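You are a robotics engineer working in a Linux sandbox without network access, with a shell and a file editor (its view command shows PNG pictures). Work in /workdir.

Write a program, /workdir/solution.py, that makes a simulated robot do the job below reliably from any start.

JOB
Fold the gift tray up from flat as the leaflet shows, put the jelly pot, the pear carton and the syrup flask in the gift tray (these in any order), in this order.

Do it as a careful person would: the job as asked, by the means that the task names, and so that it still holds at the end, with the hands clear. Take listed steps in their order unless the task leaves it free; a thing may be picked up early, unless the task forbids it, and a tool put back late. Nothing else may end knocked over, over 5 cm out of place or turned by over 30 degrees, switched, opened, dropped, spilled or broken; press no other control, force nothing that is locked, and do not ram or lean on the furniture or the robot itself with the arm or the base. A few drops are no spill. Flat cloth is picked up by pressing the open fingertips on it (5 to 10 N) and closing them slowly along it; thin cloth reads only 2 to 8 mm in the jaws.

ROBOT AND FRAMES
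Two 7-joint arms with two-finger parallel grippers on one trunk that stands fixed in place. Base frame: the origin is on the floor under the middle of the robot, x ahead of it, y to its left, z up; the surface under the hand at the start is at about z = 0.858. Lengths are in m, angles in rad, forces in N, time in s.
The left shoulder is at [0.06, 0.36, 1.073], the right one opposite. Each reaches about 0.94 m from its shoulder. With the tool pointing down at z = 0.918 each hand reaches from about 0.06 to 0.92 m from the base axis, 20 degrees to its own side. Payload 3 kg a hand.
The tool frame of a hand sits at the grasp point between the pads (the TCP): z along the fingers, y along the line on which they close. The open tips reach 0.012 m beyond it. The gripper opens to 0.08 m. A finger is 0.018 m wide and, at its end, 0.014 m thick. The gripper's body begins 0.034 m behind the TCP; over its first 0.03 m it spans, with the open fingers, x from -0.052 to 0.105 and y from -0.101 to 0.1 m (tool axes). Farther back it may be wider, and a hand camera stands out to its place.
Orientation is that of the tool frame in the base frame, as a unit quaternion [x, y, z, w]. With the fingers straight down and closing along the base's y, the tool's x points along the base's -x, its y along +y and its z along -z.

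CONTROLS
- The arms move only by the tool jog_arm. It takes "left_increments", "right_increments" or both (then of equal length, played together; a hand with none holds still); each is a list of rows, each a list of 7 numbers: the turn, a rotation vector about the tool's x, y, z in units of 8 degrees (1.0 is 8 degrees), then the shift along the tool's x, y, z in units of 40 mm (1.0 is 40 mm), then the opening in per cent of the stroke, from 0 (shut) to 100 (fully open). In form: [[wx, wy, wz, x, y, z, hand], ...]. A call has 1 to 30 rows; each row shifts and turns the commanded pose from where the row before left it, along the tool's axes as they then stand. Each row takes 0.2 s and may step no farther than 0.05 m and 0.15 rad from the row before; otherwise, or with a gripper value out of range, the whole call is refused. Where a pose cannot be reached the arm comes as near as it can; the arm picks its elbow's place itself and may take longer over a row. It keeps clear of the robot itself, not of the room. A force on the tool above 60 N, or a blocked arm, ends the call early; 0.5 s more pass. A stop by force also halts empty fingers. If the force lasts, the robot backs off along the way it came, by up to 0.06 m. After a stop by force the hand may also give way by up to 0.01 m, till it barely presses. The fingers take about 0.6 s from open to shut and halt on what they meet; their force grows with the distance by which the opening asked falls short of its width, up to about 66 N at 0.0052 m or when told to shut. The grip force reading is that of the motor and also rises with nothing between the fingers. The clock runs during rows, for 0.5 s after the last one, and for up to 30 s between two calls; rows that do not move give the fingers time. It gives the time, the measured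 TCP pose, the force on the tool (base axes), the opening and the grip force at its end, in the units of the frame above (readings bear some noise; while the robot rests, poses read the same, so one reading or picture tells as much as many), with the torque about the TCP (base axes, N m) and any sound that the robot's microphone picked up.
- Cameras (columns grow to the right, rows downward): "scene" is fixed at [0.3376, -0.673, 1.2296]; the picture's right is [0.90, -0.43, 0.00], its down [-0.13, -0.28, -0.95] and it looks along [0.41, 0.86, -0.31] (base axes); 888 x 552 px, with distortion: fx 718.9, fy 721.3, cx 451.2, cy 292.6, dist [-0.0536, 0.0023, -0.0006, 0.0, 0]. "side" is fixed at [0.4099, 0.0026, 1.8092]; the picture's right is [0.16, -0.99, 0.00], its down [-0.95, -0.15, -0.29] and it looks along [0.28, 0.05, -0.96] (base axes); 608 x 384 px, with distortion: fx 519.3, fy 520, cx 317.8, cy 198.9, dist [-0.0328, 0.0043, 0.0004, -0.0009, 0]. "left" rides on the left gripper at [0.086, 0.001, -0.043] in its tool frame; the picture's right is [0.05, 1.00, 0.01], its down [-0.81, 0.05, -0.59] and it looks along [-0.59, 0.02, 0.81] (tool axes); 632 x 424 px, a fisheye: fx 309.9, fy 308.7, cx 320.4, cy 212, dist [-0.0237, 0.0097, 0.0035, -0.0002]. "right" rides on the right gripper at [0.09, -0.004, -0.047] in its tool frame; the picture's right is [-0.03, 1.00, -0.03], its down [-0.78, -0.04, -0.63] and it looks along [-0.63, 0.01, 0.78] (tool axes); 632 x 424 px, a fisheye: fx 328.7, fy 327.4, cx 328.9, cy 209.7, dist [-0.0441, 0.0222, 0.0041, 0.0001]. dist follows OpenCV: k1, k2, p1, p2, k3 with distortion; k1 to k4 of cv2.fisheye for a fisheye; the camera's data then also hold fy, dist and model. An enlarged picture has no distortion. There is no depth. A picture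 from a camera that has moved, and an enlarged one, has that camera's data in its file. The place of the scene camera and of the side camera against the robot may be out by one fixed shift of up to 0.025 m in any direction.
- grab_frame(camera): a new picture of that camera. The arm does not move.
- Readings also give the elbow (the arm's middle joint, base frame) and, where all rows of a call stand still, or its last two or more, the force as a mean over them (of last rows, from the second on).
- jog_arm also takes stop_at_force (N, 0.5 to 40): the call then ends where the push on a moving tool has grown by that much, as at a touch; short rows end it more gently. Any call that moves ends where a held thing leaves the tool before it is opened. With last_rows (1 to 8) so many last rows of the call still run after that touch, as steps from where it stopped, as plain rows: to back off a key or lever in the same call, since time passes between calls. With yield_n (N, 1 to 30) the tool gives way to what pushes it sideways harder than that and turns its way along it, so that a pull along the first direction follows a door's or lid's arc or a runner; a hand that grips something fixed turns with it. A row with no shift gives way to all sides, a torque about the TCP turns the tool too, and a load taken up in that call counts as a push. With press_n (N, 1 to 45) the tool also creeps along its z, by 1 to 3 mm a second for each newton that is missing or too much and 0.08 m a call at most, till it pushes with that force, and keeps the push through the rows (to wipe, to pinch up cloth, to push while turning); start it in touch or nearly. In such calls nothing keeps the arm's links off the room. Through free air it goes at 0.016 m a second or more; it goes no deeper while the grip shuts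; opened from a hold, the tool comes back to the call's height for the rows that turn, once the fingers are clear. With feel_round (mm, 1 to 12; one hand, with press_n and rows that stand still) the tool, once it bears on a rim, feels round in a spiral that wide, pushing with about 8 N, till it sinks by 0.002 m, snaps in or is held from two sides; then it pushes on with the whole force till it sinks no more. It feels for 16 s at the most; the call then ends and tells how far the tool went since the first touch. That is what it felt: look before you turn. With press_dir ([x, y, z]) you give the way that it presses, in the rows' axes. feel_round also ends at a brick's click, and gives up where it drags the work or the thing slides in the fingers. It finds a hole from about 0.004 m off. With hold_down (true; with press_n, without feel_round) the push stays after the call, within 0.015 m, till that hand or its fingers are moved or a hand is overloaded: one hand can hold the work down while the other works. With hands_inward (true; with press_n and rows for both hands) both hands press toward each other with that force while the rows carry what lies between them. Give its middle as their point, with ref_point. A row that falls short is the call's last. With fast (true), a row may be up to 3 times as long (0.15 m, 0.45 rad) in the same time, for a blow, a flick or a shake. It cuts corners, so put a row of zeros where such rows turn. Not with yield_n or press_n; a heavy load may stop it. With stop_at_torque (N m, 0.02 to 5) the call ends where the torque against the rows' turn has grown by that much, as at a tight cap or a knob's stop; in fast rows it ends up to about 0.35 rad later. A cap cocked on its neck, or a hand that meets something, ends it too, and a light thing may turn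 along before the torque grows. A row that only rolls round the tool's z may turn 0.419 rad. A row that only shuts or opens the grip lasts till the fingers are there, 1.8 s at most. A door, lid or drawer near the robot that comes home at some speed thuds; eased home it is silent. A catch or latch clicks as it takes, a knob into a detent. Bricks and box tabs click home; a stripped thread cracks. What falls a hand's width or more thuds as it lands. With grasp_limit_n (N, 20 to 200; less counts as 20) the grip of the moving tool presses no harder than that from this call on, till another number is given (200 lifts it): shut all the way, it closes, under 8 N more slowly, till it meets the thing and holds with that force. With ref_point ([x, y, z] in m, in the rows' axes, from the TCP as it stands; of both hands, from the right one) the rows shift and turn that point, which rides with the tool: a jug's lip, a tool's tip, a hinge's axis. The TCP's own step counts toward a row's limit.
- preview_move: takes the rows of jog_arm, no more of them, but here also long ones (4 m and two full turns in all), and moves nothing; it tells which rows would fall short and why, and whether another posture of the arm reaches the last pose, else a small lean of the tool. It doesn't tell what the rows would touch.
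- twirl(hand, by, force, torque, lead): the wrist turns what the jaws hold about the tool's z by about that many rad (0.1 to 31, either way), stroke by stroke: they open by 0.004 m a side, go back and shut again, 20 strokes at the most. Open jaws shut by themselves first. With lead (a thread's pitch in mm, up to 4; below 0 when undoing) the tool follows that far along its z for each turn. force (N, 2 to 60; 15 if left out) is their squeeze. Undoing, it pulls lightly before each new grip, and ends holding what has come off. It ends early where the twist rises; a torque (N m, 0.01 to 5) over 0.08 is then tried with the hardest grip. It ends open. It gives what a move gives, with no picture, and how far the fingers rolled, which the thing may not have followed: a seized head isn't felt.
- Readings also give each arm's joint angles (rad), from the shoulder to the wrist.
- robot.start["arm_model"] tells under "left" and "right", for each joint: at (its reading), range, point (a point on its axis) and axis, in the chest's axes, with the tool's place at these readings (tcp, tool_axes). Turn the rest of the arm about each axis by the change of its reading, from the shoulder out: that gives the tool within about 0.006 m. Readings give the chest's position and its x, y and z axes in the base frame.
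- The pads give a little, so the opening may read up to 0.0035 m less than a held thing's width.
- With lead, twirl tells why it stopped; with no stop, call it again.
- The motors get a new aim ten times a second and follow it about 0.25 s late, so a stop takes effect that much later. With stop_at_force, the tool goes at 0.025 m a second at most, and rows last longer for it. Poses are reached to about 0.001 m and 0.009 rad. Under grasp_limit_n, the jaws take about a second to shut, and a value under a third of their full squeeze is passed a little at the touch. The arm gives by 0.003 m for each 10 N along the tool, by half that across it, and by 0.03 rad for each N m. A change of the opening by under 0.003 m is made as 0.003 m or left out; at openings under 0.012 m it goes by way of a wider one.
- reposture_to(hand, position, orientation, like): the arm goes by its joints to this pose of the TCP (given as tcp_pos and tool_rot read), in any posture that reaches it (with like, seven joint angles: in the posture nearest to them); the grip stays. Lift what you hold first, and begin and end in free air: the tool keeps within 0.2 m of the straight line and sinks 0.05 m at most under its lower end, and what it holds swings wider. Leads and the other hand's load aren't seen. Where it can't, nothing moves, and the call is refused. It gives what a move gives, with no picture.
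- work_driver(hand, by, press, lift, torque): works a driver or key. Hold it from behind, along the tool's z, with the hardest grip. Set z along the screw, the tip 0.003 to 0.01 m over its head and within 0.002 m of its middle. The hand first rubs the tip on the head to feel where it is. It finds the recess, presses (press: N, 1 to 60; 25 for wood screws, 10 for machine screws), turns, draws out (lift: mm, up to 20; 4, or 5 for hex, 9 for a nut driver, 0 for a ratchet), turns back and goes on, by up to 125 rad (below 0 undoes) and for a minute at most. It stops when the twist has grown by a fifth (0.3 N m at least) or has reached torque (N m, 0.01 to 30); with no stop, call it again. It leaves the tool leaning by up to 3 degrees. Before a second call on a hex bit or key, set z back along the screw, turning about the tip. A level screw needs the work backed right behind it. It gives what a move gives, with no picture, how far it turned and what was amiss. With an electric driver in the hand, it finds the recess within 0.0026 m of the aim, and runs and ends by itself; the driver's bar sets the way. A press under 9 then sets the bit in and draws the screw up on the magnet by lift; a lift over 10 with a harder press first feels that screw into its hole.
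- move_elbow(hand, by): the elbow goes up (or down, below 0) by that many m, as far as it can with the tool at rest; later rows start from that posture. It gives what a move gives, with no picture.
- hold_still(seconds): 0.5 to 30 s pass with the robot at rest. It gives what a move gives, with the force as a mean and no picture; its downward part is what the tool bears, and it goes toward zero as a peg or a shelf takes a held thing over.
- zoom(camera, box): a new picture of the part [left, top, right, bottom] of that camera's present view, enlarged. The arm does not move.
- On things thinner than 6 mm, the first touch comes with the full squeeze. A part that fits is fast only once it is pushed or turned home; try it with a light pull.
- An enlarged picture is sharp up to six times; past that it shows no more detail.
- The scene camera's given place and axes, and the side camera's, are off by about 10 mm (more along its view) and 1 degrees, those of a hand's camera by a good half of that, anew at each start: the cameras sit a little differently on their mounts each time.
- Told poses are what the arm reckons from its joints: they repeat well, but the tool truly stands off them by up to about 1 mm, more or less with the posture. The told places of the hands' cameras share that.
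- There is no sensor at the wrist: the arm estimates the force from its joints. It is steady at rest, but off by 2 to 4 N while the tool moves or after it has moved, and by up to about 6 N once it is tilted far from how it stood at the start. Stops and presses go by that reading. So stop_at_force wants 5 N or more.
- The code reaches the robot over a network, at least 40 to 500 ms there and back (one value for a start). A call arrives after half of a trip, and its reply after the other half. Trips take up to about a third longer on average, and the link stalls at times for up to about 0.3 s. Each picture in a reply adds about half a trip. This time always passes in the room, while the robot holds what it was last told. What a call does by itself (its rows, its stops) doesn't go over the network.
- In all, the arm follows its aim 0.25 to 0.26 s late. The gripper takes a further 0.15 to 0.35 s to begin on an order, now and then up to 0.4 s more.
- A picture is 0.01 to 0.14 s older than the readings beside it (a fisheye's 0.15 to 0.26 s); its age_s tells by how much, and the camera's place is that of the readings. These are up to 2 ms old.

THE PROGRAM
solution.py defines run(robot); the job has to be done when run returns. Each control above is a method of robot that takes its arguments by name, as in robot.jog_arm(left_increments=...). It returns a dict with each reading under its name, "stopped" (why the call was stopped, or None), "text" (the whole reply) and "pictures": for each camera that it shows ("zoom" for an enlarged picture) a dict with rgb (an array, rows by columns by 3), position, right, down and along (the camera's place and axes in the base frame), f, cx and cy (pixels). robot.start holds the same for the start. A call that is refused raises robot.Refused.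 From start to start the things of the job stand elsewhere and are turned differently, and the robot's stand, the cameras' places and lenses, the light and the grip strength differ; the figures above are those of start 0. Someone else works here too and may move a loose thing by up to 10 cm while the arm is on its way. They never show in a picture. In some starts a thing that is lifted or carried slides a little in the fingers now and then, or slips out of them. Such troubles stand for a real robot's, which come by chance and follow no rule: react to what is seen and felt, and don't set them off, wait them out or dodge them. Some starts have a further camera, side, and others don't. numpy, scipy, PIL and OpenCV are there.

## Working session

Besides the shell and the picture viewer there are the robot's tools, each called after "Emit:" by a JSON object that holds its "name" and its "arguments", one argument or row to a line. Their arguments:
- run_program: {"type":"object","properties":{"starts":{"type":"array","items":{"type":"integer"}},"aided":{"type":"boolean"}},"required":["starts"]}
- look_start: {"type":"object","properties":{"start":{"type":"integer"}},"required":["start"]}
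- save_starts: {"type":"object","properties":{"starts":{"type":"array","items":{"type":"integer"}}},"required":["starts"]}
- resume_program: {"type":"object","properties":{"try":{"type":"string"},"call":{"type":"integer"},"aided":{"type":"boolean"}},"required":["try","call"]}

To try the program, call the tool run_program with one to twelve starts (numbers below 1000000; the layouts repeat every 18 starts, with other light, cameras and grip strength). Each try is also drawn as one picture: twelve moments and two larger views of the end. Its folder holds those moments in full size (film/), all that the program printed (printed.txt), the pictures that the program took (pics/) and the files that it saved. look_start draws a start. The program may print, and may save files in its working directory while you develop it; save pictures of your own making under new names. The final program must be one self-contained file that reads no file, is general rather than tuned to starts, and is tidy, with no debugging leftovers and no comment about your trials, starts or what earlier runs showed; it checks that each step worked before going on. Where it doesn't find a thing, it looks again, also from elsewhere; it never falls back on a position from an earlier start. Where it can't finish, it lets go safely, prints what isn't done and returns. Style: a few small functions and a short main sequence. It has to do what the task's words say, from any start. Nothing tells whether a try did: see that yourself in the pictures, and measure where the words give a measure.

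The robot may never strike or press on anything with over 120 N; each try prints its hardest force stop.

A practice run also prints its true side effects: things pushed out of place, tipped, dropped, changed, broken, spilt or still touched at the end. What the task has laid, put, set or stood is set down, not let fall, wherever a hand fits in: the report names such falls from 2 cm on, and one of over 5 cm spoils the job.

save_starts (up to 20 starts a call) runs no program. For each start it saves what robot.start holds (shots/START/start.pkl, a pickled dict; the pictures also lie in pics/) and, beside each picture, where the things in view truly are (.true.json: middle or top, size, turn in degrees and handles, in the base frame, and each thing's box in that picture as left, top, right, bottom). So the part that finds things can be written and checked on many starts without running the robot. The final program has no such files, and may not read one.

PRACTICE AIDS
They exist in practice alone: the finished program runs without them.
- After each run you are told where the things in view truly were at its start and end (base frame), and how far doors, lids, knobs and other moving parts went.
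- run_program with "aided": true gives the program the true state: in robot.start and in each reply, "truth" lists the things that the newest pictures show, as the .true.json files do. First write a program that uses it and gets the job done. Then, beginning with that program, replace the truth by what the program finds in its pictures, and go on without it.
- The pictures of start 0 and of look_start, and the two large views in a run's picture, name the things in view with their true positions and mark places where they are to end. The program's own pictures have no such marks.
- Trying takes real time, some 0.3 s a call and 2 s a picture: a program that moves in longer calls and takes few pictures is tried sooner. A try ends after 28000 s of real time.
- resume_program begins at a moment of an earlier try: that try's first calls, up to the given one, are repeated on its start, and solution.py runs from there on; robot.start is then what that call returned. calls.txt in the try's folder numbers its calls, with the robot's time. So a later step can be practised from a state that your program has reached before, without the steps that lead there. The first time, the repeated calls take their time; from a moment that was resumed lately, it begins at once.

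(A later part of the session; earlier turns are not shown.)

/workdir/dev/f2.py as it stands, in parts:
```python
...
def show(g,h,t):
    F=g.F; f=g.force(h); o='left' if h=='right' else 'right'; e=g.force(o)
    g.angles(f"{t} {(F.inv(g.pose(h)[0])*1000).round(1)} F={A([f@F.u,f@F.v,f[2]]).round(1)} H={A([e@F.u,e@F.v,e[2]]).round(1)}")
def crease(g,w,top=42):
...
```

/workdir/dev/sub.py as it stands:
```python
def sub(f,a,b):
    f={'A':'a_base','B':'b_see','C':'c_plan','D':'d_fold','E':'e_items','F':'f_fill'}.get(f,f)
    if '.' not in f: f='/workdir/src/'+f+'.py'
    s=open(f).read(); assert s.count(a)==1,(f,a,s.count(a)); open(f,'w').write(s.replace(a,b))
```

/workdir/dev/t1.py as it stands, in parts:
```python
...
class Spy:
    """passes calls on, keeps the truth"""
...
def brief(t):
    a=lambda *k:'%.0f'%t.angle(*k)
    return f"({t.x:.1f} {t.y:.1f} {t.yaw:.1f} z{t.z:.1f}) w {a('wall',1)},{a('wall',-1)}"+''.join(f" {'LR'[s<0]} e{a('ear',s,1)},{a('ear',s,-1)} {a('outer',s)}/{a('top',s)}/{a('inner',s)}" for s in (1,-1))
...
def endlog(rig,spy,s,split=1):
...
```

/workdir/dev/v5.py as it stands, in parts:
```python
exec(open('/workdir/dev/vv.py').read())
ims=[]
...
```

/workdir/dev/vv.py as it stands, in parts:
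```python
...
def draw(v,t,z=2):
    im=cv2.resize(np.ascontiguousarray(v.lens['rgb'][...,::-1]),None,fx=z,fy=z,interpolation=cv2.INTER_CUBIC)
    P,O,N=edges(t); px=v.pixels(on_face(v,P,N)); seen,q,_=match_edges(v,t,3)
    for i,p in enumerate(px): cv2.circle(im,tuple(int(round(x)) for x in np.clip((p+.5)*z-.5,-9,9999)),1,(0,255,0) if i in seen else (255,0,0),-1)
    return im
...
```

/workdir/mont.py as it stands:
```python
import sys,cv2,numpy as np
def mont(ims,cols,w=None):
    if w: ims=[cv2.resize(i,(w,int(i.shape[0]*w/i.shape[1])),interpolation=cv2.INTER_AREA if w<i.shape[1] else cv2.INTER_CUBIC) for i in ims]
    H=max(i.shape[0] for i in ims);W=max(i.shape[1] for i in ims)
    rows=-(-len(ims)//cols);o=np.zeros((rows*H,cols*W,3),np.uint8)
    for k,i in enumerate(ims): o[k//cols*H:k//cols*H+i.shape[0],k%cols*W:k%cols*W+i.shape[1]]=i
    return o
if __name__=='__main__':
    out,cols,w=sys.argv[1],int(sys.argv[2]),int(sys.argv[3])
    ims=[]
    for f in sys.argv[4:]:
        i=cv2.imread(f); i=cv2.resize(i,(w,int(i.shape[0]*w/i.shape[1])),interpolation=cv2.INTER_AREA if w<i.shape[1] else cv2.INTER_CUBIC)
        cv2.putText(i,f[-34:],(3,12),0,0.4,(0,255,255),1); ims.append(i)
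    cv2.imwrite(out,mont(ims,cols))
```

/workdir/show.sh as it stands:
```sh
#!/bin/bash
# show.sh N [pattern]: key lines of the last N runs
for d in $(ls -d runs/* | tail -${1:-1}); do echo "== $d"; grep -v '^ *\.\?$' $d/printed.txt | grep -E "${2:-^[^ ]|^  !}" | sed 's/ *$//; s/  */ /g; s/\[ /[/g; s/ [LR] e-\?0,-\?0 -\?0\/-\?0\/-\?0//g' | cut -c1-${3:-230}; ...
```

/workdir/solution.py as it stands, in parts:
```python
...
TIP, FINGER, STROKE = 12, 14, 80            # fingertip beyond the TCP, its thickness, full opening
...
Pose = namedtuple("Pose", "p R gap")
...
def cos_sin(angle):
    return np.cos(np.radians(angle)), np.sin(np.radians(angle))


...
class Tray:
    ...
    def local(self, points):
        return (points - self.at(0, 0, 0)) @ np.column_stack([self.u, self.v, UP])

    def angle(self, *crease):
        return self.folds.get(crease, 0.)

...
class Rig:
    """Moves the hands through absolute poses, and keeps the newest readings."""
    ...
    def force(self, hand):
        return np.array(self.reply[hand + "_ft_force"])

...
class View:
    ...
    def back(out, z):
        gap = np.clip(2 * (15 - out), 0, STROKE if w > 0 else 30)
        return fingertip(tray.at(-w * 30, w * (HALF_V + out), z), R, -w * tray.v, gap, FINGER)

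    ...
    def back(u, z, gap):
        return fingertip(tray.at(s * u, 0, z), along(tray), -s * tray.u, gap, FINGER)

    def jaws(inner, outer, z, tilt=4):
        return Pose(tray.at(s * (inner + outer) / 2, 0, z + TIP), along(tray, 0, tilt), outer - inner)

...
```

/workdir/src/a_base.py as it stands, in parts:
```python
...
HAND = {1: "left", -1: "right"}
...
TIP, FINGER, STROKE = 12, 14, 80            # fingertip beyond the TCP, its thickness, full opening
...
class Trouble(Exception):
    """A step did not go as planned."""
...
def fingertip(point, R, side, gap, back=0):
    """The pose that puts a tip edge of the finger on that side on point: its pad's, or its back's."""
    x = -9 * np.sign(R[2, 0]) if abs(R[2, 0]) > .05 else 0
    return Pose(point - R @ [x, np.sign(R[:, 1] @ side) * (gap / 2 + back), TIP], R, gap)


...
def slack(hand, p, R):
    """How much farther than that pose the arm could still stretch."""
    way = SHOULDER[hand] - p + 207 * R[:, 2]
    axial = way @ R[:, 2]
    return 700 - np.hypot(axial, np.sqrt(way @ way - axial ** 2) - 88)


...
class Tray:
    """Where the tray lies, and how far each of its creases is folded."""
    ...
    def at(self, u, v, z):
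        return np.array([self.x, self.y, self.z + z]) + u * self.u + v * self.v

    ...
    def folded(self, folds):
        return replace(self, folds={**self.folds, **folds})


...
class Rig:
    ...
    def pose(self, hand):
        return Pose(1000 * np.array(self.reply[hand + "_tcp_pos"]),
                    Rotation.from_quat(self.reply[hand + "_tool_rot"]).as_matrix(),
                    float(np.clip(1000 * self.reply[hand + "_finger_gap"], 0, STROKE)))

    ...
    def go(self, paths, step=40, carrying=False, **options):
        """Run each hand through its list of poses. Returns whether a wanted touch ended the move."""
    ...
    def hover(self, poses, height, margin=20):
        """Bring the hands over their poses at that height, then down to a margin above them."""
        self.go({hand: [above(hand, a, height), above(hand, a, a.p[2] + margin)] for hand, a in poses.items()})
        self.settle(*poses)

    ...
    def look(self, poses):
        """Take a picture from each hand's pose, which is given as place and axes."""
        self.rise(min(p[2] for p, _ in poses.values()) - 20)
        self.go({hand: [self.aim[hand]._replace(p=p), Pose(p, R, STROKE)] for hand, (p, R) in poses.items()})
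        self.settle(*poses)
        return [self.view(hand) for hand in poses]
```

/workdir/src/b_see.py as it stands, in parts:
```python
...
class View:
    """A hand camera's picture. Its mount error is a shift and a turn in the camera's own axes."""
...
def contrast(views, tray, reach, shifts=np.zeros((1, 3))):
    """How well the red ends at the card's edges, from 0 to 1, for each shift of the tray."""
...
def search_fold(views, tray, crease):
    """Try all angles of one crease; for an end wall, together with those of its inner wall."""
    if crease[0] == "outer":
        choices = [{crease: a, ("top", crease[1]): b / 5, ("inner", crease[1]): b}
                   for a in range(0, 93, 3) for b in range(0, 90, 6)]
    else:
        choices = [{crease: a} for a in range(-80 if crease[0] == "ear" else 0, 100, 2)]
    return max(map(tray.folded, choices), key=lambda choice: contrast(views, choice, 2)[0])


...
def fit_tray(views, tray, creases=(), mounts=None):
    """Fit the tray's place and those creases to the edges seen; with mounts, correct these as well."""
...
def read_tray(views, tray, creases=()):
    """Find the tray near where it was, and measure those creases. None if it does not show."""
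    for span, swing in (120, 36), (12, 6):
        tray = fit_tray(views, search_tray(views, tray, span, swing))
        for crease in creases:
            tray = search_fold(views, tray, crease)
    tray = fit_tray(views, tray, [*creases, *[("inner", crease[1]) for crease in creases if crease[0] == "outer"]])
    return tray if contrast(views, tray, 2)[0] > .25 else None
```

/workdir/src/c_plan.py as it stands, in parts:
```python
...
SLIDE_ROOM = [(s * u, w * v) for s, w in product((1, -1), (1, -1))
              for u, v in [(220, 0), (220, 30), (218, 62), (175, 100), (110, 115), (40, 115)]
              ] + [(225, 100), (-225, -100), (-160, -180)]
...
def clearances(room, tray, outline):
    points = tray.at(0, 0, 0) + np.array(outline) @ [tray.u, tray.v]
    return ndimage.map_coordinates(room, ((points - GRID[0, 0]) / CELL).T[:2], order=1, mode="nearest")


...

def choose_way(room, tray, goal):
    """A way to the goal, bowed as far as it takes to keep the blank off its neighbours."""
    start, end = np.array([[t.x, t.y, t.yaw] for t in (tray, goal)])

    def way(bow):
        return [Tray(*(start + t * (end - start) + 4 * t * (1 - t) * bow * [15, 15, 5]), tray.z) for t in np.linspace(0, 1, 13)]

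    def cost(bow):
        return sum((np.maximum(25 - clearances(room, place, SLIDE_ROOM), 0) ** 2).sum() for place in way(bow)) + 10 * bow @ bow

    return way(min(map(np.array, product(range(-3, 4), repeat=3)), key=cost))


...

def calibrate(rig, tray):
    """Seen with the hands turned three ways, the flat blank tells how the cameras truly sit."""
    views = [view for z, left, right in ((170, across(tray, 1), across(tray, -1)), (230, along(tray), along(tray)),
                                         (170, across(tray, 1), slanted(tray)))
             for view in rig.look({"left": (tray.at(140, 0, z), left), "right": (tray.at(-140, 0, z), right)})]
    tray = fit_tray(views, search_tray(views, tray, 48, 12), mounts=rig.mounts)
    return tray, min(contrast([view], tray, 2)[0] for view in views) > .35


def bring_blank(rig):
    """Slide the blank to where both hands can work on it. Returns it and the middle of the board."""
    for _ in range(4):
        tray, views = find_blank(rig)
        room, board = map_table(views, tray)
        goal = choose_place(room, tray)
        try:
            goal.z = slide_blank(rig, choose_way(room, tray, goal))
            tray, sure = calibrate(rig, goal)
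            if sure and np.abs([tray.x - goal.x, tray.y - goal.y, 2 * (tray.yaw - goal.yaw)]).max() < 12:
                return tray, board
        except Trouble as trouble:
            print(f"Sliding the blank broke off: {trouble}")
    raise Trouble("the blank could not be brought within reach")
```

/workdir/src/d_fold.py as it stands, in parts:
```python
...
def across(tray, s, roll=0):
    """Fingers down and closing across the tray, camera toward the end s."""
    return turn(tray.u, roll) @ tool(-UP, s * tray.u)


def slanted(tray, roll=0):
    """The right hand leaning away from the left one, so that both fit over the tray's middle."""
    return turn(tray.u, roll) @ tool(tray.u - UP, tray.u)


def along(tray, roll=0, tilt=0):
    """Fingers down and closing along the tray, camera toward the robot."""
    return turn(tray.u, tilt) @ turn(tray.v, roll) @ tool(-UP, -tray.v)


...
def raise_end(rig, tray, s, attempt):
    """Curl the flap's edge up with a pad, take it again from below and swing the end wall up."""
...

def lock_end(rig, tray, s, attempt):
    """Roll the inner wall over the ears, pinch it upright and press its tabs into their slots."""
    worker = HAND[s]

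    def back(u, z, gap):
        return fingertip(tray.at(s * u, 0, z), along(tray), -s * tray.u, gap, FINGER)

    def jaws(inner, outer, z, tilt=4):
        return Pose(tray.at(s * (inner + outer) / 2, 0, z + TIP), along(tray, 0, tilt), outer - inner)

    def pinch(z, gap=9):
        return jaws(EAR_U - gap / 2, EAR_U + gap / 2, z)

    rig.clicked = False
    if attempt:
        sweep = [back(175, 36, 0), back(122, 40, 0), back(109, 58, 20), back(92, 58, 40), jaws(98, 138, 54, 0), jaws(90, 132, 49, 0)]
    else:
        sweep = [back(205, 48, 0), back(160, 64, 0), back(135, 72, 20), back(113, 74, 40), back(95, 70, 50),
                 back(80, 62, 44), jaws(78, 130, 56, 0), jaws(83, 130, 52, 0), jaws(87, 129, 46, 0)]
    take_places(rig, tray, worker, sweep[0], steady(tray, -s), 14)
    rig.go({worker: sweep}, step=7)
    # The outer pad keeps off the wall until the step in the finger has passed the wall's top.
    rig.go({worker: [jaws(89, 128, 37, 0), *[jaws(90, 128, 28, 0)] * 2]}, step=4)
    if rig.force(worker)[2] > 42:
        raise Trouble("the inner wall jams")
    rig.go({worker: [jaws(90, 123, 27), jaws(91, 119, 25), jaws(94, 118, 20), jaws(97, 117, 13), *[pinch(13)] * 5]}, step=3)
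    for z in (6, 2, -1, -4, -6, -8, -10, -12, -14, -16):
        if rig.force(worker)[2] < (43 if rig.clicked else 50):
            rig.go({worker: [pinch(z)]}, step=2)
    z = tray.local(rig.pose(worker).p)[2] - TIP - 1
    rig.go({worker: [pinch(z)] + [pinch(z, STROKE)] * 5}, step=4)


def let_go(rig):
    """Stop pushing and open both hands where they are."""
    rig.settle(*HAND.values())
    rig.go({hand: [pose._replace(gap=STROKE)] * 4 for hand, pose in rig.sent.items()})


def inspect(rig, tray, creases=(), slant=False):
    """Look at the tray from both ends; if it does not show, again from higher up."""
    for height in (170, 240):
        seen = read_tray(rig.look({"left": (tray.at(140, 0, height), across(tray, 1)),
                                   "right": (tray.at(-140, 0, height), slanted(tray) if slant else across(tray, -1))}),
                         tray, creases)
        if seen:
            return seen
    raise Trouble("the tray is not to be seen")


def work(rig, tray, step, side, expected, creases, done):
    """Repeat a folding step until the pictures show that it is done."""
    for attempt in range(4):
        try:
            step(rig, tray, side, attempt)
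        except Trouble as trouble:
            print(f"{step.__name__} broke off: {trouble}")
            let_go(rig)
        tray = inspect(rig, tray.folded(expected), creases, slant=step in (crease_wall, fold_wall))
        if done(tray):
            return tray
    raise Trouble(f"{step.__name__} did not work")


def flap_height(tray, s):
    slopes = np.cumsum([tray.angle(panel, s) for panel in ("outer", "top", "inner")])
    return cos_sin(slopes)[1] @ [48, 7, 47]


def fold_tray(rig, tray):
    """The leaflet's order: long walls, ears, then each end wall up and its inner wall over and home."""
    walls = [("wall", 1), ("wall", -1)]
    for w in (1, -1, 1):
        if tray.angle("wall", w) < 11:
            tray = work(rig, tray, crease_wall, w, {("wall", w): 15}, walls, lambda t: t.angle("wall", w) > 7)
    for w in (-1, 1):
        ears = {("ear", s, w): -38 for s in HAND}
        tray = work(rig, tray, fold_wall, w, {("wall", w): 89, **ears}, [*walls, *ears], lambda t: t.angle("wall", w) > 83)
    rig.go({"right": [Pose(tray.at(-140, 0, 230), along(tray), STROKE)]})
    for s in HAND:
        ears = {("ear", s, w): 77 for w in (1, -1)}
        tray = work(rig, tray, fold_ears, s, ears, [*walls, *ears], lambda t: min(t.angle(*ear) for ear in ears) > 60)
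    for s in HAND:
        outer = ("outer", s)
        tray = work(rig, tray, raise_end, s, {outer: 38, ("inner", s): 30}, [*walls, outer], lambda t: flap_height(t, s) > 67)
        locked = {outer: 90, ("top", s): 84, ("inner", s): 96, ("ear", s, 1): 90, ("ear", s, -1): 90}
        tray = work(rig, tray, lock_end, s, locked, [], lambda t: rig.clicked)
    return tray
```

```bash
cd /workdir && python3 - <<'EOF'
import sys; sys.path.insert(0,'dev')
from sub import sub
sub('B','''        choices = [{crease: a, ("top", crease[1]): b / 5, ("inner", crease[1]): b}
                   for a in range(0, 93, 3) for b in range(0, 90, 6)]''','''        shapes = [(a, .1 * b, .9 * b) for a in range(0, 75, 3) for b in range(0, 130, 7)] + [(90, 90, 90)]
        choices = [dict(zip([crease, ("top", crease[1]), ("inner", crease[1])], shape)) for shape in shapes]''')
sub('B','''    """Find the tray near where it was, and measure those creases. None if it does not show."""''','''    """Find the tray near where it was, and measure those creases."""''')
sub('B','''    tray = fit_tray(views, tray, [*creases, *[("inner", crease[1]) for crease in creases if crease[0] == "outer"]])
    return tray if contrast(views, tray, 2)[0] > .25 else None''','''    return fit_tray(views, tray, [*creases, *[("inner", crease[1]) for crease in creases if crease[0] == "outer"]])''')
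s=open('src/d_fold.py').read()
a=s.index('def inspect'); b=s.index('def work')
s=s[:a]+'''def inspect(rig, guesses, creases=(), slant=False):
    """Look at the tray from both ends; if it does not show, again from higher up."""
    tray = guesses[0]
    for height in (170, 240):
        views = rig.look({"left": (tray.at(140, 0, height), across(tray, 1)),
                          "right": (tray.at(-140, 0, height), slanted(tray) if slant else across(tray, -1))})
        seen = max((read_tray(views, guess, creases) for guess in guesses), key=lambda t: contrast(views, t, 2)[0])
        if contrast(views, seen, 2)[0] > .3:
            return seen
    raise Trouble("the tray is not to be seen")


'''+s[b:]
open('src/d_fold.py','w').write(s)
sub('D','inspect(rig, tray.folded(expected), creases,','inspect(rig, [tray.folded(expected), tray], creases,')
sub('D','flap_height(t, s) > 67','flap_height(t, s) > 55')
sub('D','''("top", s): 84, ("inner", s): 96, ("ear", s, 1): 90, ("ear", s, -1): 90}
        tray = work(rig, tray, lock_end, s, locked, [], lambda t: rig.clicked)''','''("top", s): 90, ("inner", s): 90, ("ear", s, 1): 90, ("ear", s, -1): 90}
        tray = work(rig, tray, lock_end, s, locked, [*walls, outer], lambda t: rig.clicked).folded(locked)''')
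s=open('src/c_plan.py').read()
a=s.index('def choose_way'); b=s.index('def calibrate')
s=s[:a]+'''def choose_way(room, tray, goal, diagonal):
    """A way to the goal, bowed as far as it takes to keep the blank off its neighbours."""
    start, end = np.array([[t.x, t.y, t.yaw] for t in (tray, goal)])
    outline = np.array(SLIDE_ROOM) * [diagonal, 1]

    def way(bow):
        return [Tray(*(start + t * (end - start) + 4 * t * (1 - t) * bow * [15, 15, 5]), tray.z) for t in np.linspace(0, 1, 13)]

    def cost(bow):
        return sum((np.maximum(25 - clearances(room, place, outline), 0) ** 2).sum() for place in way(bow)) + 10 * bow @ bow

    return way(min(map(np.array, product(range(-3, 4), repeat=3)), key=cost))


def notch(tray, s, diagonal, play=12, z=0):
    """A fingertip in a notch between ear and flap; two opposite ones cage the blank without squeezing it."""
    return fingertip(tray.at(s * (173 + play), diagonal * s * (73 + play), z), along(tray, -4 * s), s * tray.u, STROKE)


def slide_blank(rig, room, tray, goal):
    """Feel for the table in two notches, then lead the blank to the goal. Returns the table's height."""
    diagonal = max((1, -1), key=lambda d: min(10, *(slack(HAND[s], *notch(tray, s, d)[:2]) for s in HAND)))

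    def cage(*stations):
        return {HAND[s]: [notch(place, s, diagonal, play, z) for place, play, z in stations] for s in HAND}

    def level():
        return np.mean([rig.pose(HAND[s]).p[2] - notch(tray, s, diagonal).p[2] for s in HAND])

    rig.hover({HAND[s]: notch(tray, s, diagonal) for s in HAND}, tray.z + 180, 25)
    if not rig.go(cage((tray, 12, -25)), step=4, stop_at_force=7):
        raise Trouble("the table was not felt")
    z = level() - 2
    rig.go(cage((tray, 12, z), (tray, 0, z)), step=5)
    rig.go(cage(*[(place, 0, z) for place in choose_way(room, tray, goal, diagonal)], (goal, 10, z)), step=15)
    return tray.z + level() - 1


'''+s[b:]
open('src/c_plan.py','w').write(s)
sub('C','slide_blank(rig, choose_way(room, tray, goal))','slide_blank(rig, room, tray, goal)')
sub('C','.max() < 12:','.max() < 15:')
EOF
cat >> dev/vv.py <<'EOF'
def loadlog(run):
    out=[]
    for tag,n,vs,T,mounts,extra in pickle.load(open(f'/workdir/runs/{run}/log.pkl','rb')):
        views=[View(h,{**p,'rgb':cv2.imdecode(p['rgb'],1)},mounts[h]) for h,p in vs]
        sp=Spy.__new__(Spy); sp.T=T
        try: tr=sp.tray()
        except Exception: tr=None
        out.append(dict(tag=tag,n=n,views=views,T=T,true=tr,extra=extra))
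    return out
EOF
python3 - <<'EOF'
exec(open('/workdir/dev/vv.py').read())
for run in ('064_start10','064_start0'):
    L=[e for e in loadlog(run) if e['tag']=='read']
    for p,e in zip(L[5:],L[6:]):
        g=Tray(*e['extra'][0]); b=replace(p['true'],z=g.z); t=time.time()
        rs=[read_tray(e['views'],x,[('wall',1),('wall',-1),('outer',1)]) for x in (g,b)]
        print(e['n'],'true',brief(e['true'])[:62],'%.1fs'%(time.time()-t))
        for r in rs: print('        ',brief(r)[:62],'%.2f'%contrast(e['views'],r,2)[0])
EOF
```

```text
98 true (501.8 193.2 2.0 z856.5) w 80,77 L e78,76 33/1/37 R e76,76 0/0 2.8s
         (501.3 193.1 2.0 z857.3) w 79,77 L e78,76 26/9/84 R e75,76 0/0 0.54
         (501.3 193.0 2.0 z857.3) w 80,77 L e78,76 26/8/48 R e76,76 -0/ 0.52
107 true (503.0 191.4 2.0 z856.5) w 79,77 L e78,77 51/1/53 R e76,76 1/0 2.8s
         (502.6 193.5 1.9 z857.3) w 79,77 L e90,90 54/13/122 R e75,76 0 0.37
         (502.7 191.1 1.8 z857.3) w 79,77 L e78,76 50/8/48 R e76,76 0/0 0.46
116 true (503.6 191.8 1.8 z856.5) w 79,78 L e79,78 52/5/60 R e76,76 1/0 2.7s
         (503.1 191.8 1.7 z857.3) w 79,78 L e90,90 53/11/102 R e75,76 0 0.47
         (503.2 191.5 1.7 z857.3) w 79,78 L e78,77 52/6/60 R e76,76 1/0 0.48
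127 true (504.2 193.0 2.0 z856.5) w 83,83 L e82,82 52/31/71 R e76,76 1/ 2.8s
         (503.1 206.1 1.9 z857.3) w 84,83 L e90,90 80/90/95 R e75,76 0/ 0.33
         (503.5 192.6 1.9 z857.3) w 83,83 L e79,78 52/12/109 R e76,76 1 0.43
131 true (504.2 193.0 2.0 z856.5) w 83,83 L e82,82 52/31/71 R e76,76 1/ 2.7s
         (503.3 192.6 2.0 z857.3) w 83,84 L e90,90 22/11/101 R e75,76 0 0.44
         (503.3 192.4 1.9 z857.3) w 84,83 L e82,82 52/9/90 R e76,76 1/0 0.43
140 true (504.4 193.0 1.8 z856.5) w 86,85 L e82,80 39/82/6 R e76,76 1/0 2.8s
         (504.0 193.1 1.8 z857.3) w 86,85 L e90,90 47/8/79 R e75,76 0/0 0.50
         (504.0 192.9 1.9 z857.3) w 86,85 L e82,82 48/8/78 R e76,76 1/0 0.49
144 true (504.4 193.0 1.8 z856.5) w 86,85 L e82,80 39/82/6 R e76,76 1/0 2.6s
         (498.3 230.3 1.8 z857.3) w 82,90 L e90,90 85/90/86 R e75,76 0/ 0.26
         (503.7 192.3 1.9 z857.3) w 87,85 L e82,80 44/9/80 R e76,76 1/0 0.54
100 true (511.2 227.8 0.7 z857.5) w 81,82 L e79,79 32/1/38 R e79,77 0/0 2.6s
         (511.2 227.9 0.5 z858.2) w 80,82 L e78,78 24/6/49 R e78,76 0/0 0.53
         (511.1 227.7 0.6 z858.2) w 79,82 L e79,79 24/6/49 R e79,77 0/0 0.53
110 true (511.2 228.6 0.0 z857.5) w 79,79 L e79,79 42/2/38 R e79,77 0/0 2.7s
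         (511.1 228.8 0.2 z858.2) w 78,79 L e78,78 53/0/-1 R e78,76 0/0 0.52
         (510.9 228.5 0.2 z858.2) w 77,79 L e79,79 53/2/-3 R e79,77 0/0 0.50
120 true (511.6 229.4 0.2 z857.5) w 83,83 L e82,82 51/28/70 R e79,77 0/ 2.7s
         (511.5 229.8 0.3 z858.2) w 82,83 L e90,90 55/9/84 R e78,76 0/0 0.45
         (511.5 229.3 0.3 z858.2) w 82,83 L e79,79 50/9/86 R e79,77 0/0 0.43
130 true (518.4 213.8 3.2 z857.5) w 88,91 L e79,85 21/86/7 R e79,77 0/- 2.8s
         (526.7 214.7 3.2 z858.2) w 97,81 L e90,90 84/6/41 R e78,76 0/0 0.32
         (518.3 213.2 3.2 z858.2) w 88,91 L e82,82 37/8/79 R e79,77 0/0 0.45
134 true (518.4 213.8 3.2 z857.5) w 88,91 L e79,85 21/86/7 R e79,77 0/- 2.7s
         (512.2 264.1 3.2 z858.2) w 84,70 L e90,90 84/90/86 R e78,76 0/ 0.23
         (518.3 214.2 3.2 z858.2) w 88,91 L e79,85 28/9/83 R e79,77 0/- 0.46
```

```bash
cd /workdir && python3 - <<'EOF'
exec(open('/workdir/dev/vv.py').read())
L=[e for e in loadlog('064_start10') if e['tag']=='read']
e=L[6]; t=replace(e['true'],z=857.3,x=501.3)
cv2.imwrite('/tmp/a.png',np.hstack([draw(v,t)[0:640,250:1050] for v in e['views']]))
EOF
```

```text
(no output)
```

View /tmp/a.png

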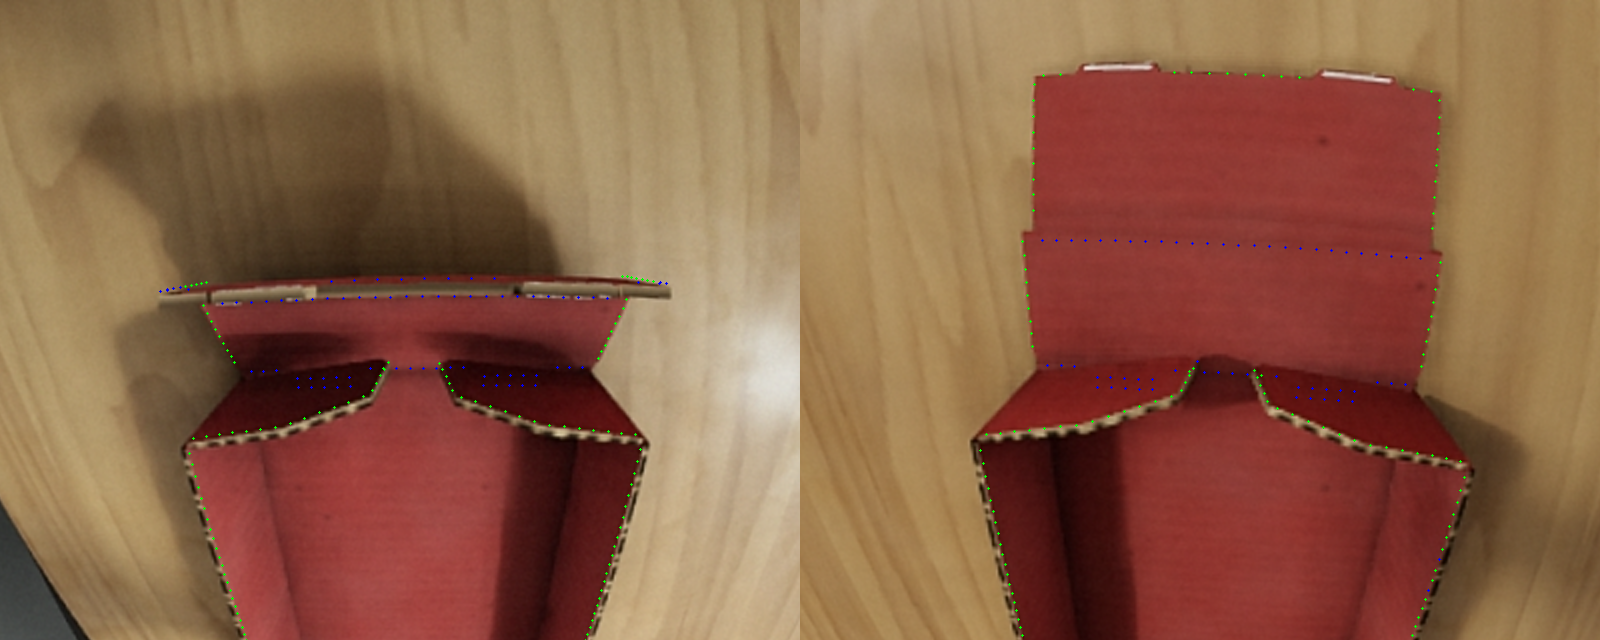

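```bash
cd /workdir && python3 - <<'EOF'
import sys; sys.path.insert(0,'dev')
from sub import sub
s=open('src/d_fold.py').read()
a=s.index('def work')
s=s[:a]+'''def try_step(rig, tray, step, side, attempt, expected):
    """Do a folding step once, then measure the long walls and the creases that it should have folded."""
    try:
        step(rig, tray, side, attempt)
    except Trouble as trouble:
        print(f"{step.__name__} broke off: {trouble}")
        let_go(rig)
    creases = [("wall", 1), ("wall", -1), *(crease for crease in expected if crease[0] in ("ear", "outer"))]
    return inspect(rig, [tray.folded(expected), tray], creases, slant=step in (crease_wall, fold_wall))


def work(rig, tray, step, side, expected, done):
    """Repeat a folding step until the pictures show that it is done."""
    for attempt in range(4):
        if not done(tray):
            tray = try_step(rig, tray, step, side, attempt, expected)
    if not done(tray):
        raise Trouble(f"{step.__name__} did not work")
    return tray


def close_end(rig, tray, s):
    """Raise an end wall and lock it, until its tabs are heard to click home."""
    raised = {("outer", s): 36, ("inner", s): 38}
    locked = dict.fromkeys([("outer", s), ("top", s), ("inner", s)], 90)
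    rig.clicked = False
    for attempt in range(4):
        tray = work(rig, tray, raise_end, s, raised, lambda t: cos_sin(flap_slopes(t, s))[1] @ [48, 7, 47] > 55)
        tray = try_step(rig, tray, lock_end, s, attempt, locked)
        if rig.clicked:
            return tray.folded({**locked, ("ear", s, 1): 90, ("ear", s, -1): 90})
    raise Trouble("an end wall does not lock")


def fold_tray(rig, tray):
    """The leaflet's order: long walls, ears, then each end wall up and its inner wall over and home."""
    for w in (1, -1):
        tray = work(rig, tray, crease_wall, w, {("wall", w): 15}, lambda t: t.angle("wall", w) > 8)
    for w in (-1, 1):
        upright = {("wall", w): 89, ("ear", 1, w): -38, ("ear", -1, w): -38}
        tray = work(rig, tray, fold_wall, w, upright, lambda t: t.angle("wall", w) > 83)
    rig.go({"right": [Pose(tray.at(-140, 0, 230), along(tray), STROKE)]})
    for s in HAND:
        ears = {("ear", s, w): 84 for w in (1, -1)}
        tray = work(rig, tray, fold_ears, s, ears, lambda t: min(t.angle(*ear) for ear in ears) > 60)
    for s in HAND:
        tray = close_end(rig, tray, s)
    return tray
'''
open('src/d_fold.py','w').write(s)
sub('D','''    rig.clicked = False
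    if attempt:
''','''    if flap_slopes(tray, s)[2] > 135:
''')
sub('D','''def lock_end(''','''def flap_slopes(tray, s):
    return np.cumsum([tray.angle(panel, s) for panel in ("outer", "top", "inner")])


def lock_end(''')
sub('D','def pinch(z, gap=9):','def pinch(z, gap=9 - attempt / 2):')
EOF
cat > dev/t3.py <<'EOF'
def run(robot):
    spy=Spy(robot); rig=Rig(spy); spy.grab_frame(camera='left'); spy.grab_frame(camera='right'); t=spy.tray(); t.z+=.8
    try:
        go=endlog(rig,spy,1)
        lock_end(rig,t,1,0); rig.go=go
        def look():
            rig.look({"left": (t.at(140, 0, 170), across(t, 1)),"right": (t.at(-140, 0, 170), across(t, -1))}); r=spy.tray(t.z); print(brief(r)); return r
        t=look(); raise_end(rig,t,-1,0); t=look(); rig.clicked=False
        go=endlog(rig,spy,-1,0); lock_end(rig,t,-1,0); rig.go=go; look()
    except Trouble as e: print('TROUBLE',e)
    finally: print(' '*3000+'.')
EOF
cat src/*.py dev/t1.py dev/t3.py > solution.py
```

```text
(no output)
```

Emit:
{"name": "resume_program", "arguments": {
  "try": "064_start0",
  "call": 120,
  "aided": true
}}

```text
start 0: the program ran to its end; ended at 359 s after 23 calls; force stops 1, the hardest at 83 N; side effects: gift tray is still touched; gift tray left side is still touched; picture: runs/069_start0/film.png
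truly, at the start (base frame, m): gift tray middle [0.638, 0.159, 0.859], turned -42.0 degrees; jelly pot middle [0.517, -0.149, 0.901], turned -99.0 degrees; gift tray inside top [0.641, 0.162, 0.861], turned -42.0 degrees; pear carton middle [0.591, -0.2, 0.915], turned 162.0 degrees; syrup flask middle [0.667, -0.227, 0.931], turned -177.0 degrees; gift tray left back ear middle [0.596, 0.319, 0.859], turned to 0.0 degrees (shut 90.0, open 0.0); gift tray left inner wall middle [0.497, 0.288, 0.859], turned to 0.0 degrees (shut 90.0, open 0.0); gift tray left wall top middle [0.517, 0.27, 0.859], turned to 0.0 degrees (shut 90.0, open 0.0); gift tray left outer wall middle [0.537, 0.252, 0.859], turned to 0.0 degrees (shut 90.0, open 0.0); gift tray right board middle [0.598, -0.188, 0.864], turned -113.0 degrees; hazelnut cup middle [0.559, -0.398, 0.896], turned -132.0 degrees; gift tray left front ear middle [0.475, 0.187, 0.859], turned to 0.0 degrees (shut 90.0, open 0.0); juice glass middle [0.688, 0.466, 0.901], turned 84.0 degrees; gift tray back wall middle [0.7, 0.226, 0.859], turned to 0.0 degrees (shut 90.0, open 0.0); gift tray front wall middle [0.577, 0.092, 0.859], turned to 0.0 degrees (shut 90.0, open 0.0); juice glass middle [0.699, 0.566, 0.901], turned 84.0 degrees
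truly, at the end (base frame, m): gift tray middle [0.516, 0.202, 0.859], turned -91.0 degrees; jelly pot middle [0.517, -0.149, 0.901], turned -99.0 degrees; gift tray inside top [0.52, 0.201, 0.861], turned -91.0 degrees; pear carton middle [0.591, -0.2, 0.915], turned 162.0 degrees; syrup flask middle [0.667, -0.227, 0.931], turned -177.0 degrees; gift tray left outer wall middle [0.519, 0.297, 0.876], turned to 136.4 degrees (shut 90.0, open 0.0); gift tray right front ear middle [0.43, 0.087, 0.892], turned to 76.5 degrees (shut 90.0, open 0.0); gift tray front wall middle [0.426, 0.204, 0.864], turned to 11.1 degrees (shut 90.0, open 0.0); gift tray left wall top middle [0.518, 0.277, 0.894], turned to 14.4 degrees (shut 90.0, open 0.0); gift tray left front ear middle [0.436, 0.312, 0.893], turned to 92.8 degrees (shut 90.0, open 0.0); gift tray left inner wall middle [0.518, 0.257, 0.88], turned to 73.1 degrees (shut 90.0, open 0.0); gift tray left back ear middle [0.602, 0.308, 0.893], turned to 92.9 degrees (shut 90.0, open 0.0); gift tray right outer wall middle [0.513, 0.064, 0.86], turned to 0.2 degrees (shut 90.0, open 0.0); gift tray right wall top middle [0.512, 0.037, 0.86], turned to -0.1 degrees (shut 90.0, open 0.0); gift tray right inner wall middle [0.512, 0.01, 0.86], turned to -0.1 degrees (shut 90.0, open 0.0); gift tray right back ear middle [0.597, 0.084, 0.892], turned to 78.2 degrees (shut 90.0, open 0.0)
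truly, parts that move: gift tray left back ear turns from 90 (shut) to 0 (open) degrees: 0 at the start, -74.1 to 162.5 on the way, 92.9 at the end; gift tray left inner wall turns from 90 (shut) to 0 (open) degrees: 0 at the start, 0 to 122.5 on the way, 73.1 at the end; gift tray left wall top turns from 90 (shut) to 0 (open) degrees: 0 at the start, 0 to 56.1 on the way, 14.4 at the end; gift tray left outer wall turns from 90 (shut) to 0 (open) degrees: 0 at the start, -0.1 to 141.1 on the way, 136.4 at the end; gift tray left front ear turns from 90 (shut) to 0 (open) degrees: 0 at the start, -78.9 to 162.5 on the way, 92.8 at the end; gift tray back wall turns from 90 (shut) to 0 (open) degrees: 0 at the start, -0.1 to 159.5 on the way, 4.9 at the end; gift tray front wall turns from 90 (shut) to 0 (open) degrees: 0 at the start, -0.1 to 161.7 on the way, 11.1 at the end; gift tray right front ear turns from 90 (shut) to 0 (open) degrees: 0 at the start, -78.9 to 149.5 on the way, 76.5 at the end
                                                                                                                                                                                                                                                                                                                                                                                                                                                                                                                                                                                                                                                                                                                                                                                                                                                                                                                                                                                                                                                                                                                                                                                                                                                                                                                                                                                                                                     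                                                                                                                                                                                                                                                                                                                                                                                                                                                                                                                                                                                                                                                                                                                                                                                                                                                                                                                                                                                                                                                                                                                                                             .
```

```bash
cd /workdir && ./show.sh 1 . 100
```

```text
== runs/069_start0
E3 188..188 z58.1 F-1,-1,0 g0.0/50 e82,82 51/28/70
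E4 189..189 z35.8 F-1,-0,2 g0.0/51 e82,82 50/28/70
E5 189..189 z36.3 F-1,-0,2 g0.0/50 e82,82 50/28/70
E6 136..136 z40.0 F3,-0,2 g0.0/51 e87,88 80/28/70
E7 125..145 z50.9 F4,1,-4 g19.4/0 e105,105 92/27/70
E8 117..155 z52.0 F25,3,3 g37.8/0 e149,150 98/27/68
E9 116..153 z50.5 F36,5,6 g36.7/0 e155,156 100/27/65
E10 110..149 z47.8 F38,6,5 g39.2/0 e160,160 108/26/62
E11 103..143 z38.9 F26,6,3 g40.0/0 e162,162 122/25/59
E12 99..135 z35.9 F11,0,18 g36.4/0 e155,155 130/20/52
E13 98..130 z34.4 F10,2,17 g31.7/0 e153,153 132/18/49
E14 97..124 z32.1 F4,2,17 g27.4/0 e152,152 135/17/47
E15 97..122 z29.9 F-1,1,23 g24.5/1 e150,150 137/19/50
E16 100..120 z25.2 F-3,-1,30 g19.8/1 e142,142 139/21/55
E17 109..119 z19.8 F-1,1,16 g9.7/1 e140,141 138/21/55
E18 108..118 z18.2 F-2,-3,30 g9.7/1 e141,142 139/21/55
E19 108..117 z17.3 F-2,-7,39 g9.7/1 e142,142 140/21/55
E20 107..117 z15.9 F-1,-10,48 g9.7/1 e102,103 141/21/56
E21 107..117 z15.4 F-2,-10,52 g10.1/2 e93,93 141/18/58
E22 109..119 z18.6 F1,3,14 g9.4/0 e93,93 139/21/58
 ! 23 stopped in row 1 (right hand): the force on the tool passed its limit at 83 N (the readings ar
TROUBLE stopped in row 1 (right hand): the force on the tool passed its limit at 83 N (the readings 
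```

```bash
cd /workdir && python3 - <<'EOF'
import sys; sys.path.insert(0,'dev')
from sub import sub
sub('D','[back(175, 36, 0), back(122, 40, 0), back(109, 58, 20), back(92, 58, 40), jaws(98, 138, 54, 0), jaws(90, 132, 49, 0)]','[back(175, 58, 0), back(130, 58, 20), back(92, 57, 40), jaws(98, 138, 53, 0), jaws(90, 132, 49, 0)]')
sub('D','''    rig.go({worker: sweep}, step=7)
''','''    if rig.go({worker: sweep}, step=7, stop_at_force=18):
        raise Trouble("the end wall does not give way")
''')
EOF
cat src/*.py dev/t1.py dev/t3.py > solution.py
```

```text
(no output)
```

Emit:
{"name": "resume_program", "arguments": {
  "try": "064_start0",
  "call": 120,
  "aided": true
}}

```text
start 0: the program ran to its end; ended at 452 s after 61 calls; force stops 0; side effects: none; picture: runs/070_start0/film.png
truly, at the start (base frame, m): gift tray middle [0.638, 0.159, 0.859], turned -42.0 degrees; jelly pot middle [0.517, -0.149, 0.901], turned -99.0 degrees; gift tray inside top [0.641, 0.162, 0.861], turned -42.0 degrees; pear carton middle [0.591, -0.2, 0.915], turned 162.0 degrees; syrup flask middle [0.667, -0.227, 0.931], turned -177.0 degrees; gift tray left back ear middle [0.596, 0.319, 0.859], turned to 0.0 degrees (shut 90.0, open 0.0); gift tray left inner wall middle [0.497, 0.288, 0.859], turned to 0.0 degrees (shut 90.0, open 0.0); gift tray left wall top middle [0.517, 0.27, 0.859], turned to 0.0 degrees (shut 90.0, open 0.0); gift tray left outer wall middle [0.537, 0.252, 0.859], turned to 0.0 degrees (shut 90.0, open 0.0); gift tray right board middle [0.598, -0.188, 0.864], turned -113.0 degrees; hazelnut cup middle [0.559, -0.398, 0.896], turned -132.0 degrees; gift tray left front ear middle [0.475, 0.187, 0.859], turned to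 0.0 degrees (shut 90.0, open 0.0); juice glass middle [0.688, 0.466, 0.901], turned 84.0 degrees; gift tray back wall middle [0.7, 0.226, 0.859], turned to 0.0 degrees (shut 90.0, open 0.0); gift tray front wall middle [0.577, 0.092, 0.859], turned to 0.0 degrees (shut 90.0, open 0.0); juice glass middle [0.699, 0.566, 0.901], turned 84.0 degrees
truly, at the end (base frame, m): gift tray middle [0.515, 0.231, 0.859], turned -90.0 degrees; jelly pot middle [0.517, -0.149, 0.901], turned -99.0 degrees; gift tray inside top [0.519, 0.231, 0.861], turned -90.0 degrees; pear carton middle [0.591, -0.2, 0.915], turned 162.0 degrees; syrup flask middle [0.667, -0.227, 0.931], turned -177.0 degrees; gift tray left inner wall middle [0.515, 0.362, 0.911], turned to 71.5 degrees (shut 90.0, open 0.0); gift tray right inner wall middle [0.515, 0.11, 0.91], turned to 71.6 degrees (shut 90.0, open 0.0); gift tray right wall top middle [0.515, 0.088, 0.901], turned to 40.6 degrees (shut 90.0, open 0.0); gift tray left wall top middle [0.515, 0.381, 0.895], turned to 32.3 degrees (shut 90.0, open 0.0); gift tray left front ear middle [0.474, 0.346, 0.885], turned to 79.7 degrees (shut 90.0, open 0.0); gift tray left back ear middle [0.555, 0.346, 0.885], turned to 79.7 degrees (shut 90.0, open 0.0); gift tray right outer wall middle [0.515, 0.102, 0.878], turned to 51.4 degrees (shut 90.0, open 0.0); gift tray right front ear middle [0.475, 0.117, 0.885], turned to 82.5 degrees (shut 90.0, open 0.0); gift tray right back ear middle [0.555, 0.117, 0.885], turned to 82.5 degrees (shut 90.0, open 0.0); gift tray left outer wall middle [0.515, 0.362, 0.876], turned to 41.6 degrees (shut 90.0, open 0.0); gift tray front wall middle [0.446, 0.231, 0.884], turned to 83.9 degrees (shut 90.0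, open 0.0)
truly, parts that move: gift tray left back ear turns from 90 (shut) to 0 (open) degrees: 0 at the start, 0 to 90 on the way, 79.7 at the end; gift tray left inner wall turns from 90 (shut) to 0 (open) degrees: 0 at the start, 0 to 122.9 on the way, 71.5 at the end; gift tray left wall top turns from 90 (shut) to 0 (open) degrees: 0 at the start, 0 to 58.2 on the way, 32.3 at the end; gift tray left outer wall turns from 90 (shut) to 0 (open) degrees: 0 at the start, 0 to 90.6 on the way, 41.6 at the end; gift tray left front ear turns from 90 (shut) to 0 (open) degrees: 0 at the start, 0 to 89.9 on the way, 79.7 at the end; gift tray back wall turns from 90 (shut) to 0 (open) degrees: 0 at the start, 0 to 85.9 on the way, 85.9 at the end; gift tray front wall turns from 90 (shut) to 0 (open) degrees: 0 at the start, 0 to 85.9 on the way, 83.9 at the end; gift tray right back ear turns from 90 (shut) to 0 (open) degrees: 79.1 at the start, 79 to 90 on the way, 82.5 at the end
                                                                                                                                                                                                                                                                                                                                                                                                                                                                                                                                                                                                                                                                                                                                                                                                                                                                                                                                                                                                                                                                                                                                                                                                                                                                                                                                                                                                                                                     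                                                                                                                                                                                                                                                                                                                                                                                                                                                                                                                                                                                                                                                                                                                                                                                                                                                                                                                                                                                                                                                                                                                                             .
```

```bash
cd /workdir && ./show.sh 1 . 100 | grep -v 'left the tool'
```

```text
== runs/070_start0
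E3 189..189 z79.7 F-1,-1,-0 g0.0/50 e82,82 51/28/70
E4 188..188 z58.9 F-0,-0,3 g0.0/50 e82,82 50/28/70
E5 187..187 z59.1 F0,0,3 g0.0/50 e82,82 50/28/70
E6 142..163 z58.9 F2,-1,0 g20.2/0 e82,82 50/28/70
E7 105..145 z58.1 F1,0,0 g40.0/0 e85,85 67/32/76
E8 97..137 z54.0 F2,0,2 g40.0/0 e85,85 68/33/80
E9 88..131 z50.4 F1,0,2 g42.8/0 e89,86 73/34/82
E10 88..127 z41.0 F-1,-3,10 g38.9/1 e88,88 78/29/98
E11 88..127 z30.4 F-3,-0,5 g39.2/2 e89,89 85/30/111
E12 89..122 z29.7 F-1,1,5 g33.1/1 e89,89 86/27/116
E13 89..117 z27.6 F-0,1,6 g28.4/1 e89,89 87/27/119
E14 92..117 z21.3 F-0,-1,4 g24.5/0 e89,89 89/38/118
E15 95..116 z13.6 F-1,-0,3 g20.5/0 e90,90 90/43/121
E17 106..114 z13.2 F4,1,-1 g8.6/66 e90,90 91/57/123
E18 106..114 z13.6 F7,-4,18 g8.6/67 e90,90 91/57/122
E19 106..114 z13.6 F7,-8,28 g8.6/66 e90,90 91/57/122
E20 106..114 z13.6 F8,-11,36 g8.6/66 e90,90 91/57/122
E21 106..114 z13.5 F8,-14,44 g8.6/66 e90,90 91/58/122
E22 106..114 z13.5 F8,-16,49 g8.6/66 e90,90 91/58/121
E23 106..114 z13.5 F8,-18,55 g8.6/66 e90,90 91/58/121
E24 106..114 z13.5 F7,0,2 g8.6/66 e90,90 91/58/121
E25 68..148 z12.6 F1,0,1 g79.9/0 e85,85 57/34/80
(512.2 230.8 0.3 z858.3) w 86,86 L e84,84 51/32/72 R e79,77 0/0/0
(512.6 231.0 0.2 z858.3) w 86,81 L e79,79 45/32/72 R e79,77 32/1/38
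E40 219..219 z68.9 F0,2,1 g0.0/50 e79,77 32/1/38
E41 219..219 z49.4 F0,2,2 g0.0/50 e79,77 32/1/38
E42 86..128 z48.9 F-1,1,5 g41.4/0 e89,88 86/13/99
E43 88..126 z33.7 F-1,2,8 g38.5/0 e90,90 90/14/122
E44 104..114 z29.2 F5,-4,28 g10.1/23 e90,90 90/50/123
E46 105..115 z13.9 F6,4,12 g9.7/6 e90,90 90/59/120
E47 105..115 z11.0 F6,3,13 g9.7/6 e90,90 90/59/120
E48 105..115 z9.3 F7,0,17 g9.7/6 e90,90 90/59/119
E49 105..115 z9.2 F9,-2,23 g9.7/6 e90,90 90/60/119
E50 105..115 z9.0 F10,-3,27 g10.1/7 e90,90 90/62/117
E51 104..115 z8.8 F12,-2,28 g10.1/8 e90,90 90/63/115
E52 104..115 z8.6 F13,-5,32 g10.4/10 e90,90 90/65/113
E53 104..115 z8.4 F14,-4,36 g10.4/12 e90,90 90/67/111
E55 105..114 z8.1 F13,-6,40 g9.0/66 e90,90 90/70/110
E56 105..114 z8.0 F14,-6,48 g9.0/66 e90,90 90/71/109
E57 69..149 z9.7 F1,4,7 g79.9/0 e90,90 89/56/72
(514.4 230.8 0.0 z858.3) w 86,84 L e80,80 42/32/72 R e82,82 51/41/72
```

```bash
cd /workdir && python3 - <<'EOF'
import sys; sys.path.insert(0,'dev')
from sub import sub
s=open('src/d_fold.py').read()
a=s.index('    def pinch(z'); b=s.index('    if flap_slopes(tray, s)[2]')
s=s[:a]+s[b:]
a=s.index('    rig.go({worker: [jaws(90, 123, 27)'); b=s.index('def let_go')
s=s[:a]+'''    rig.go({worker: [jaws(90, 123, 27), jaws(91, 119, 25), jaws(95, 119, 20), jaws(98, 119, 13), *[jaws(106, 119, 13)] * 3]}, step=3)
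    for z in (6, 2, -1, -4, -6, -8, -10, -12, -14, -16):
        if rig.force(worker)[2] < (43 if rig.clicked else 52):
            rig.go({worker: [jaws(106, 119, z)]}, step=2)
    z = tray.local(rig.pose(worker).p)[2] - TIP - 1
    rig.go({worker: [jaws(106, 119, z), *[jaws(80, 140, z)] * 4]}, step=4)


'''+s[b:]
open('src/d_fold.py','w').write(s)
EOF
cat src/*.py dev/t1.py dev/t3.py > solution.py
```

```text
(no output)
```

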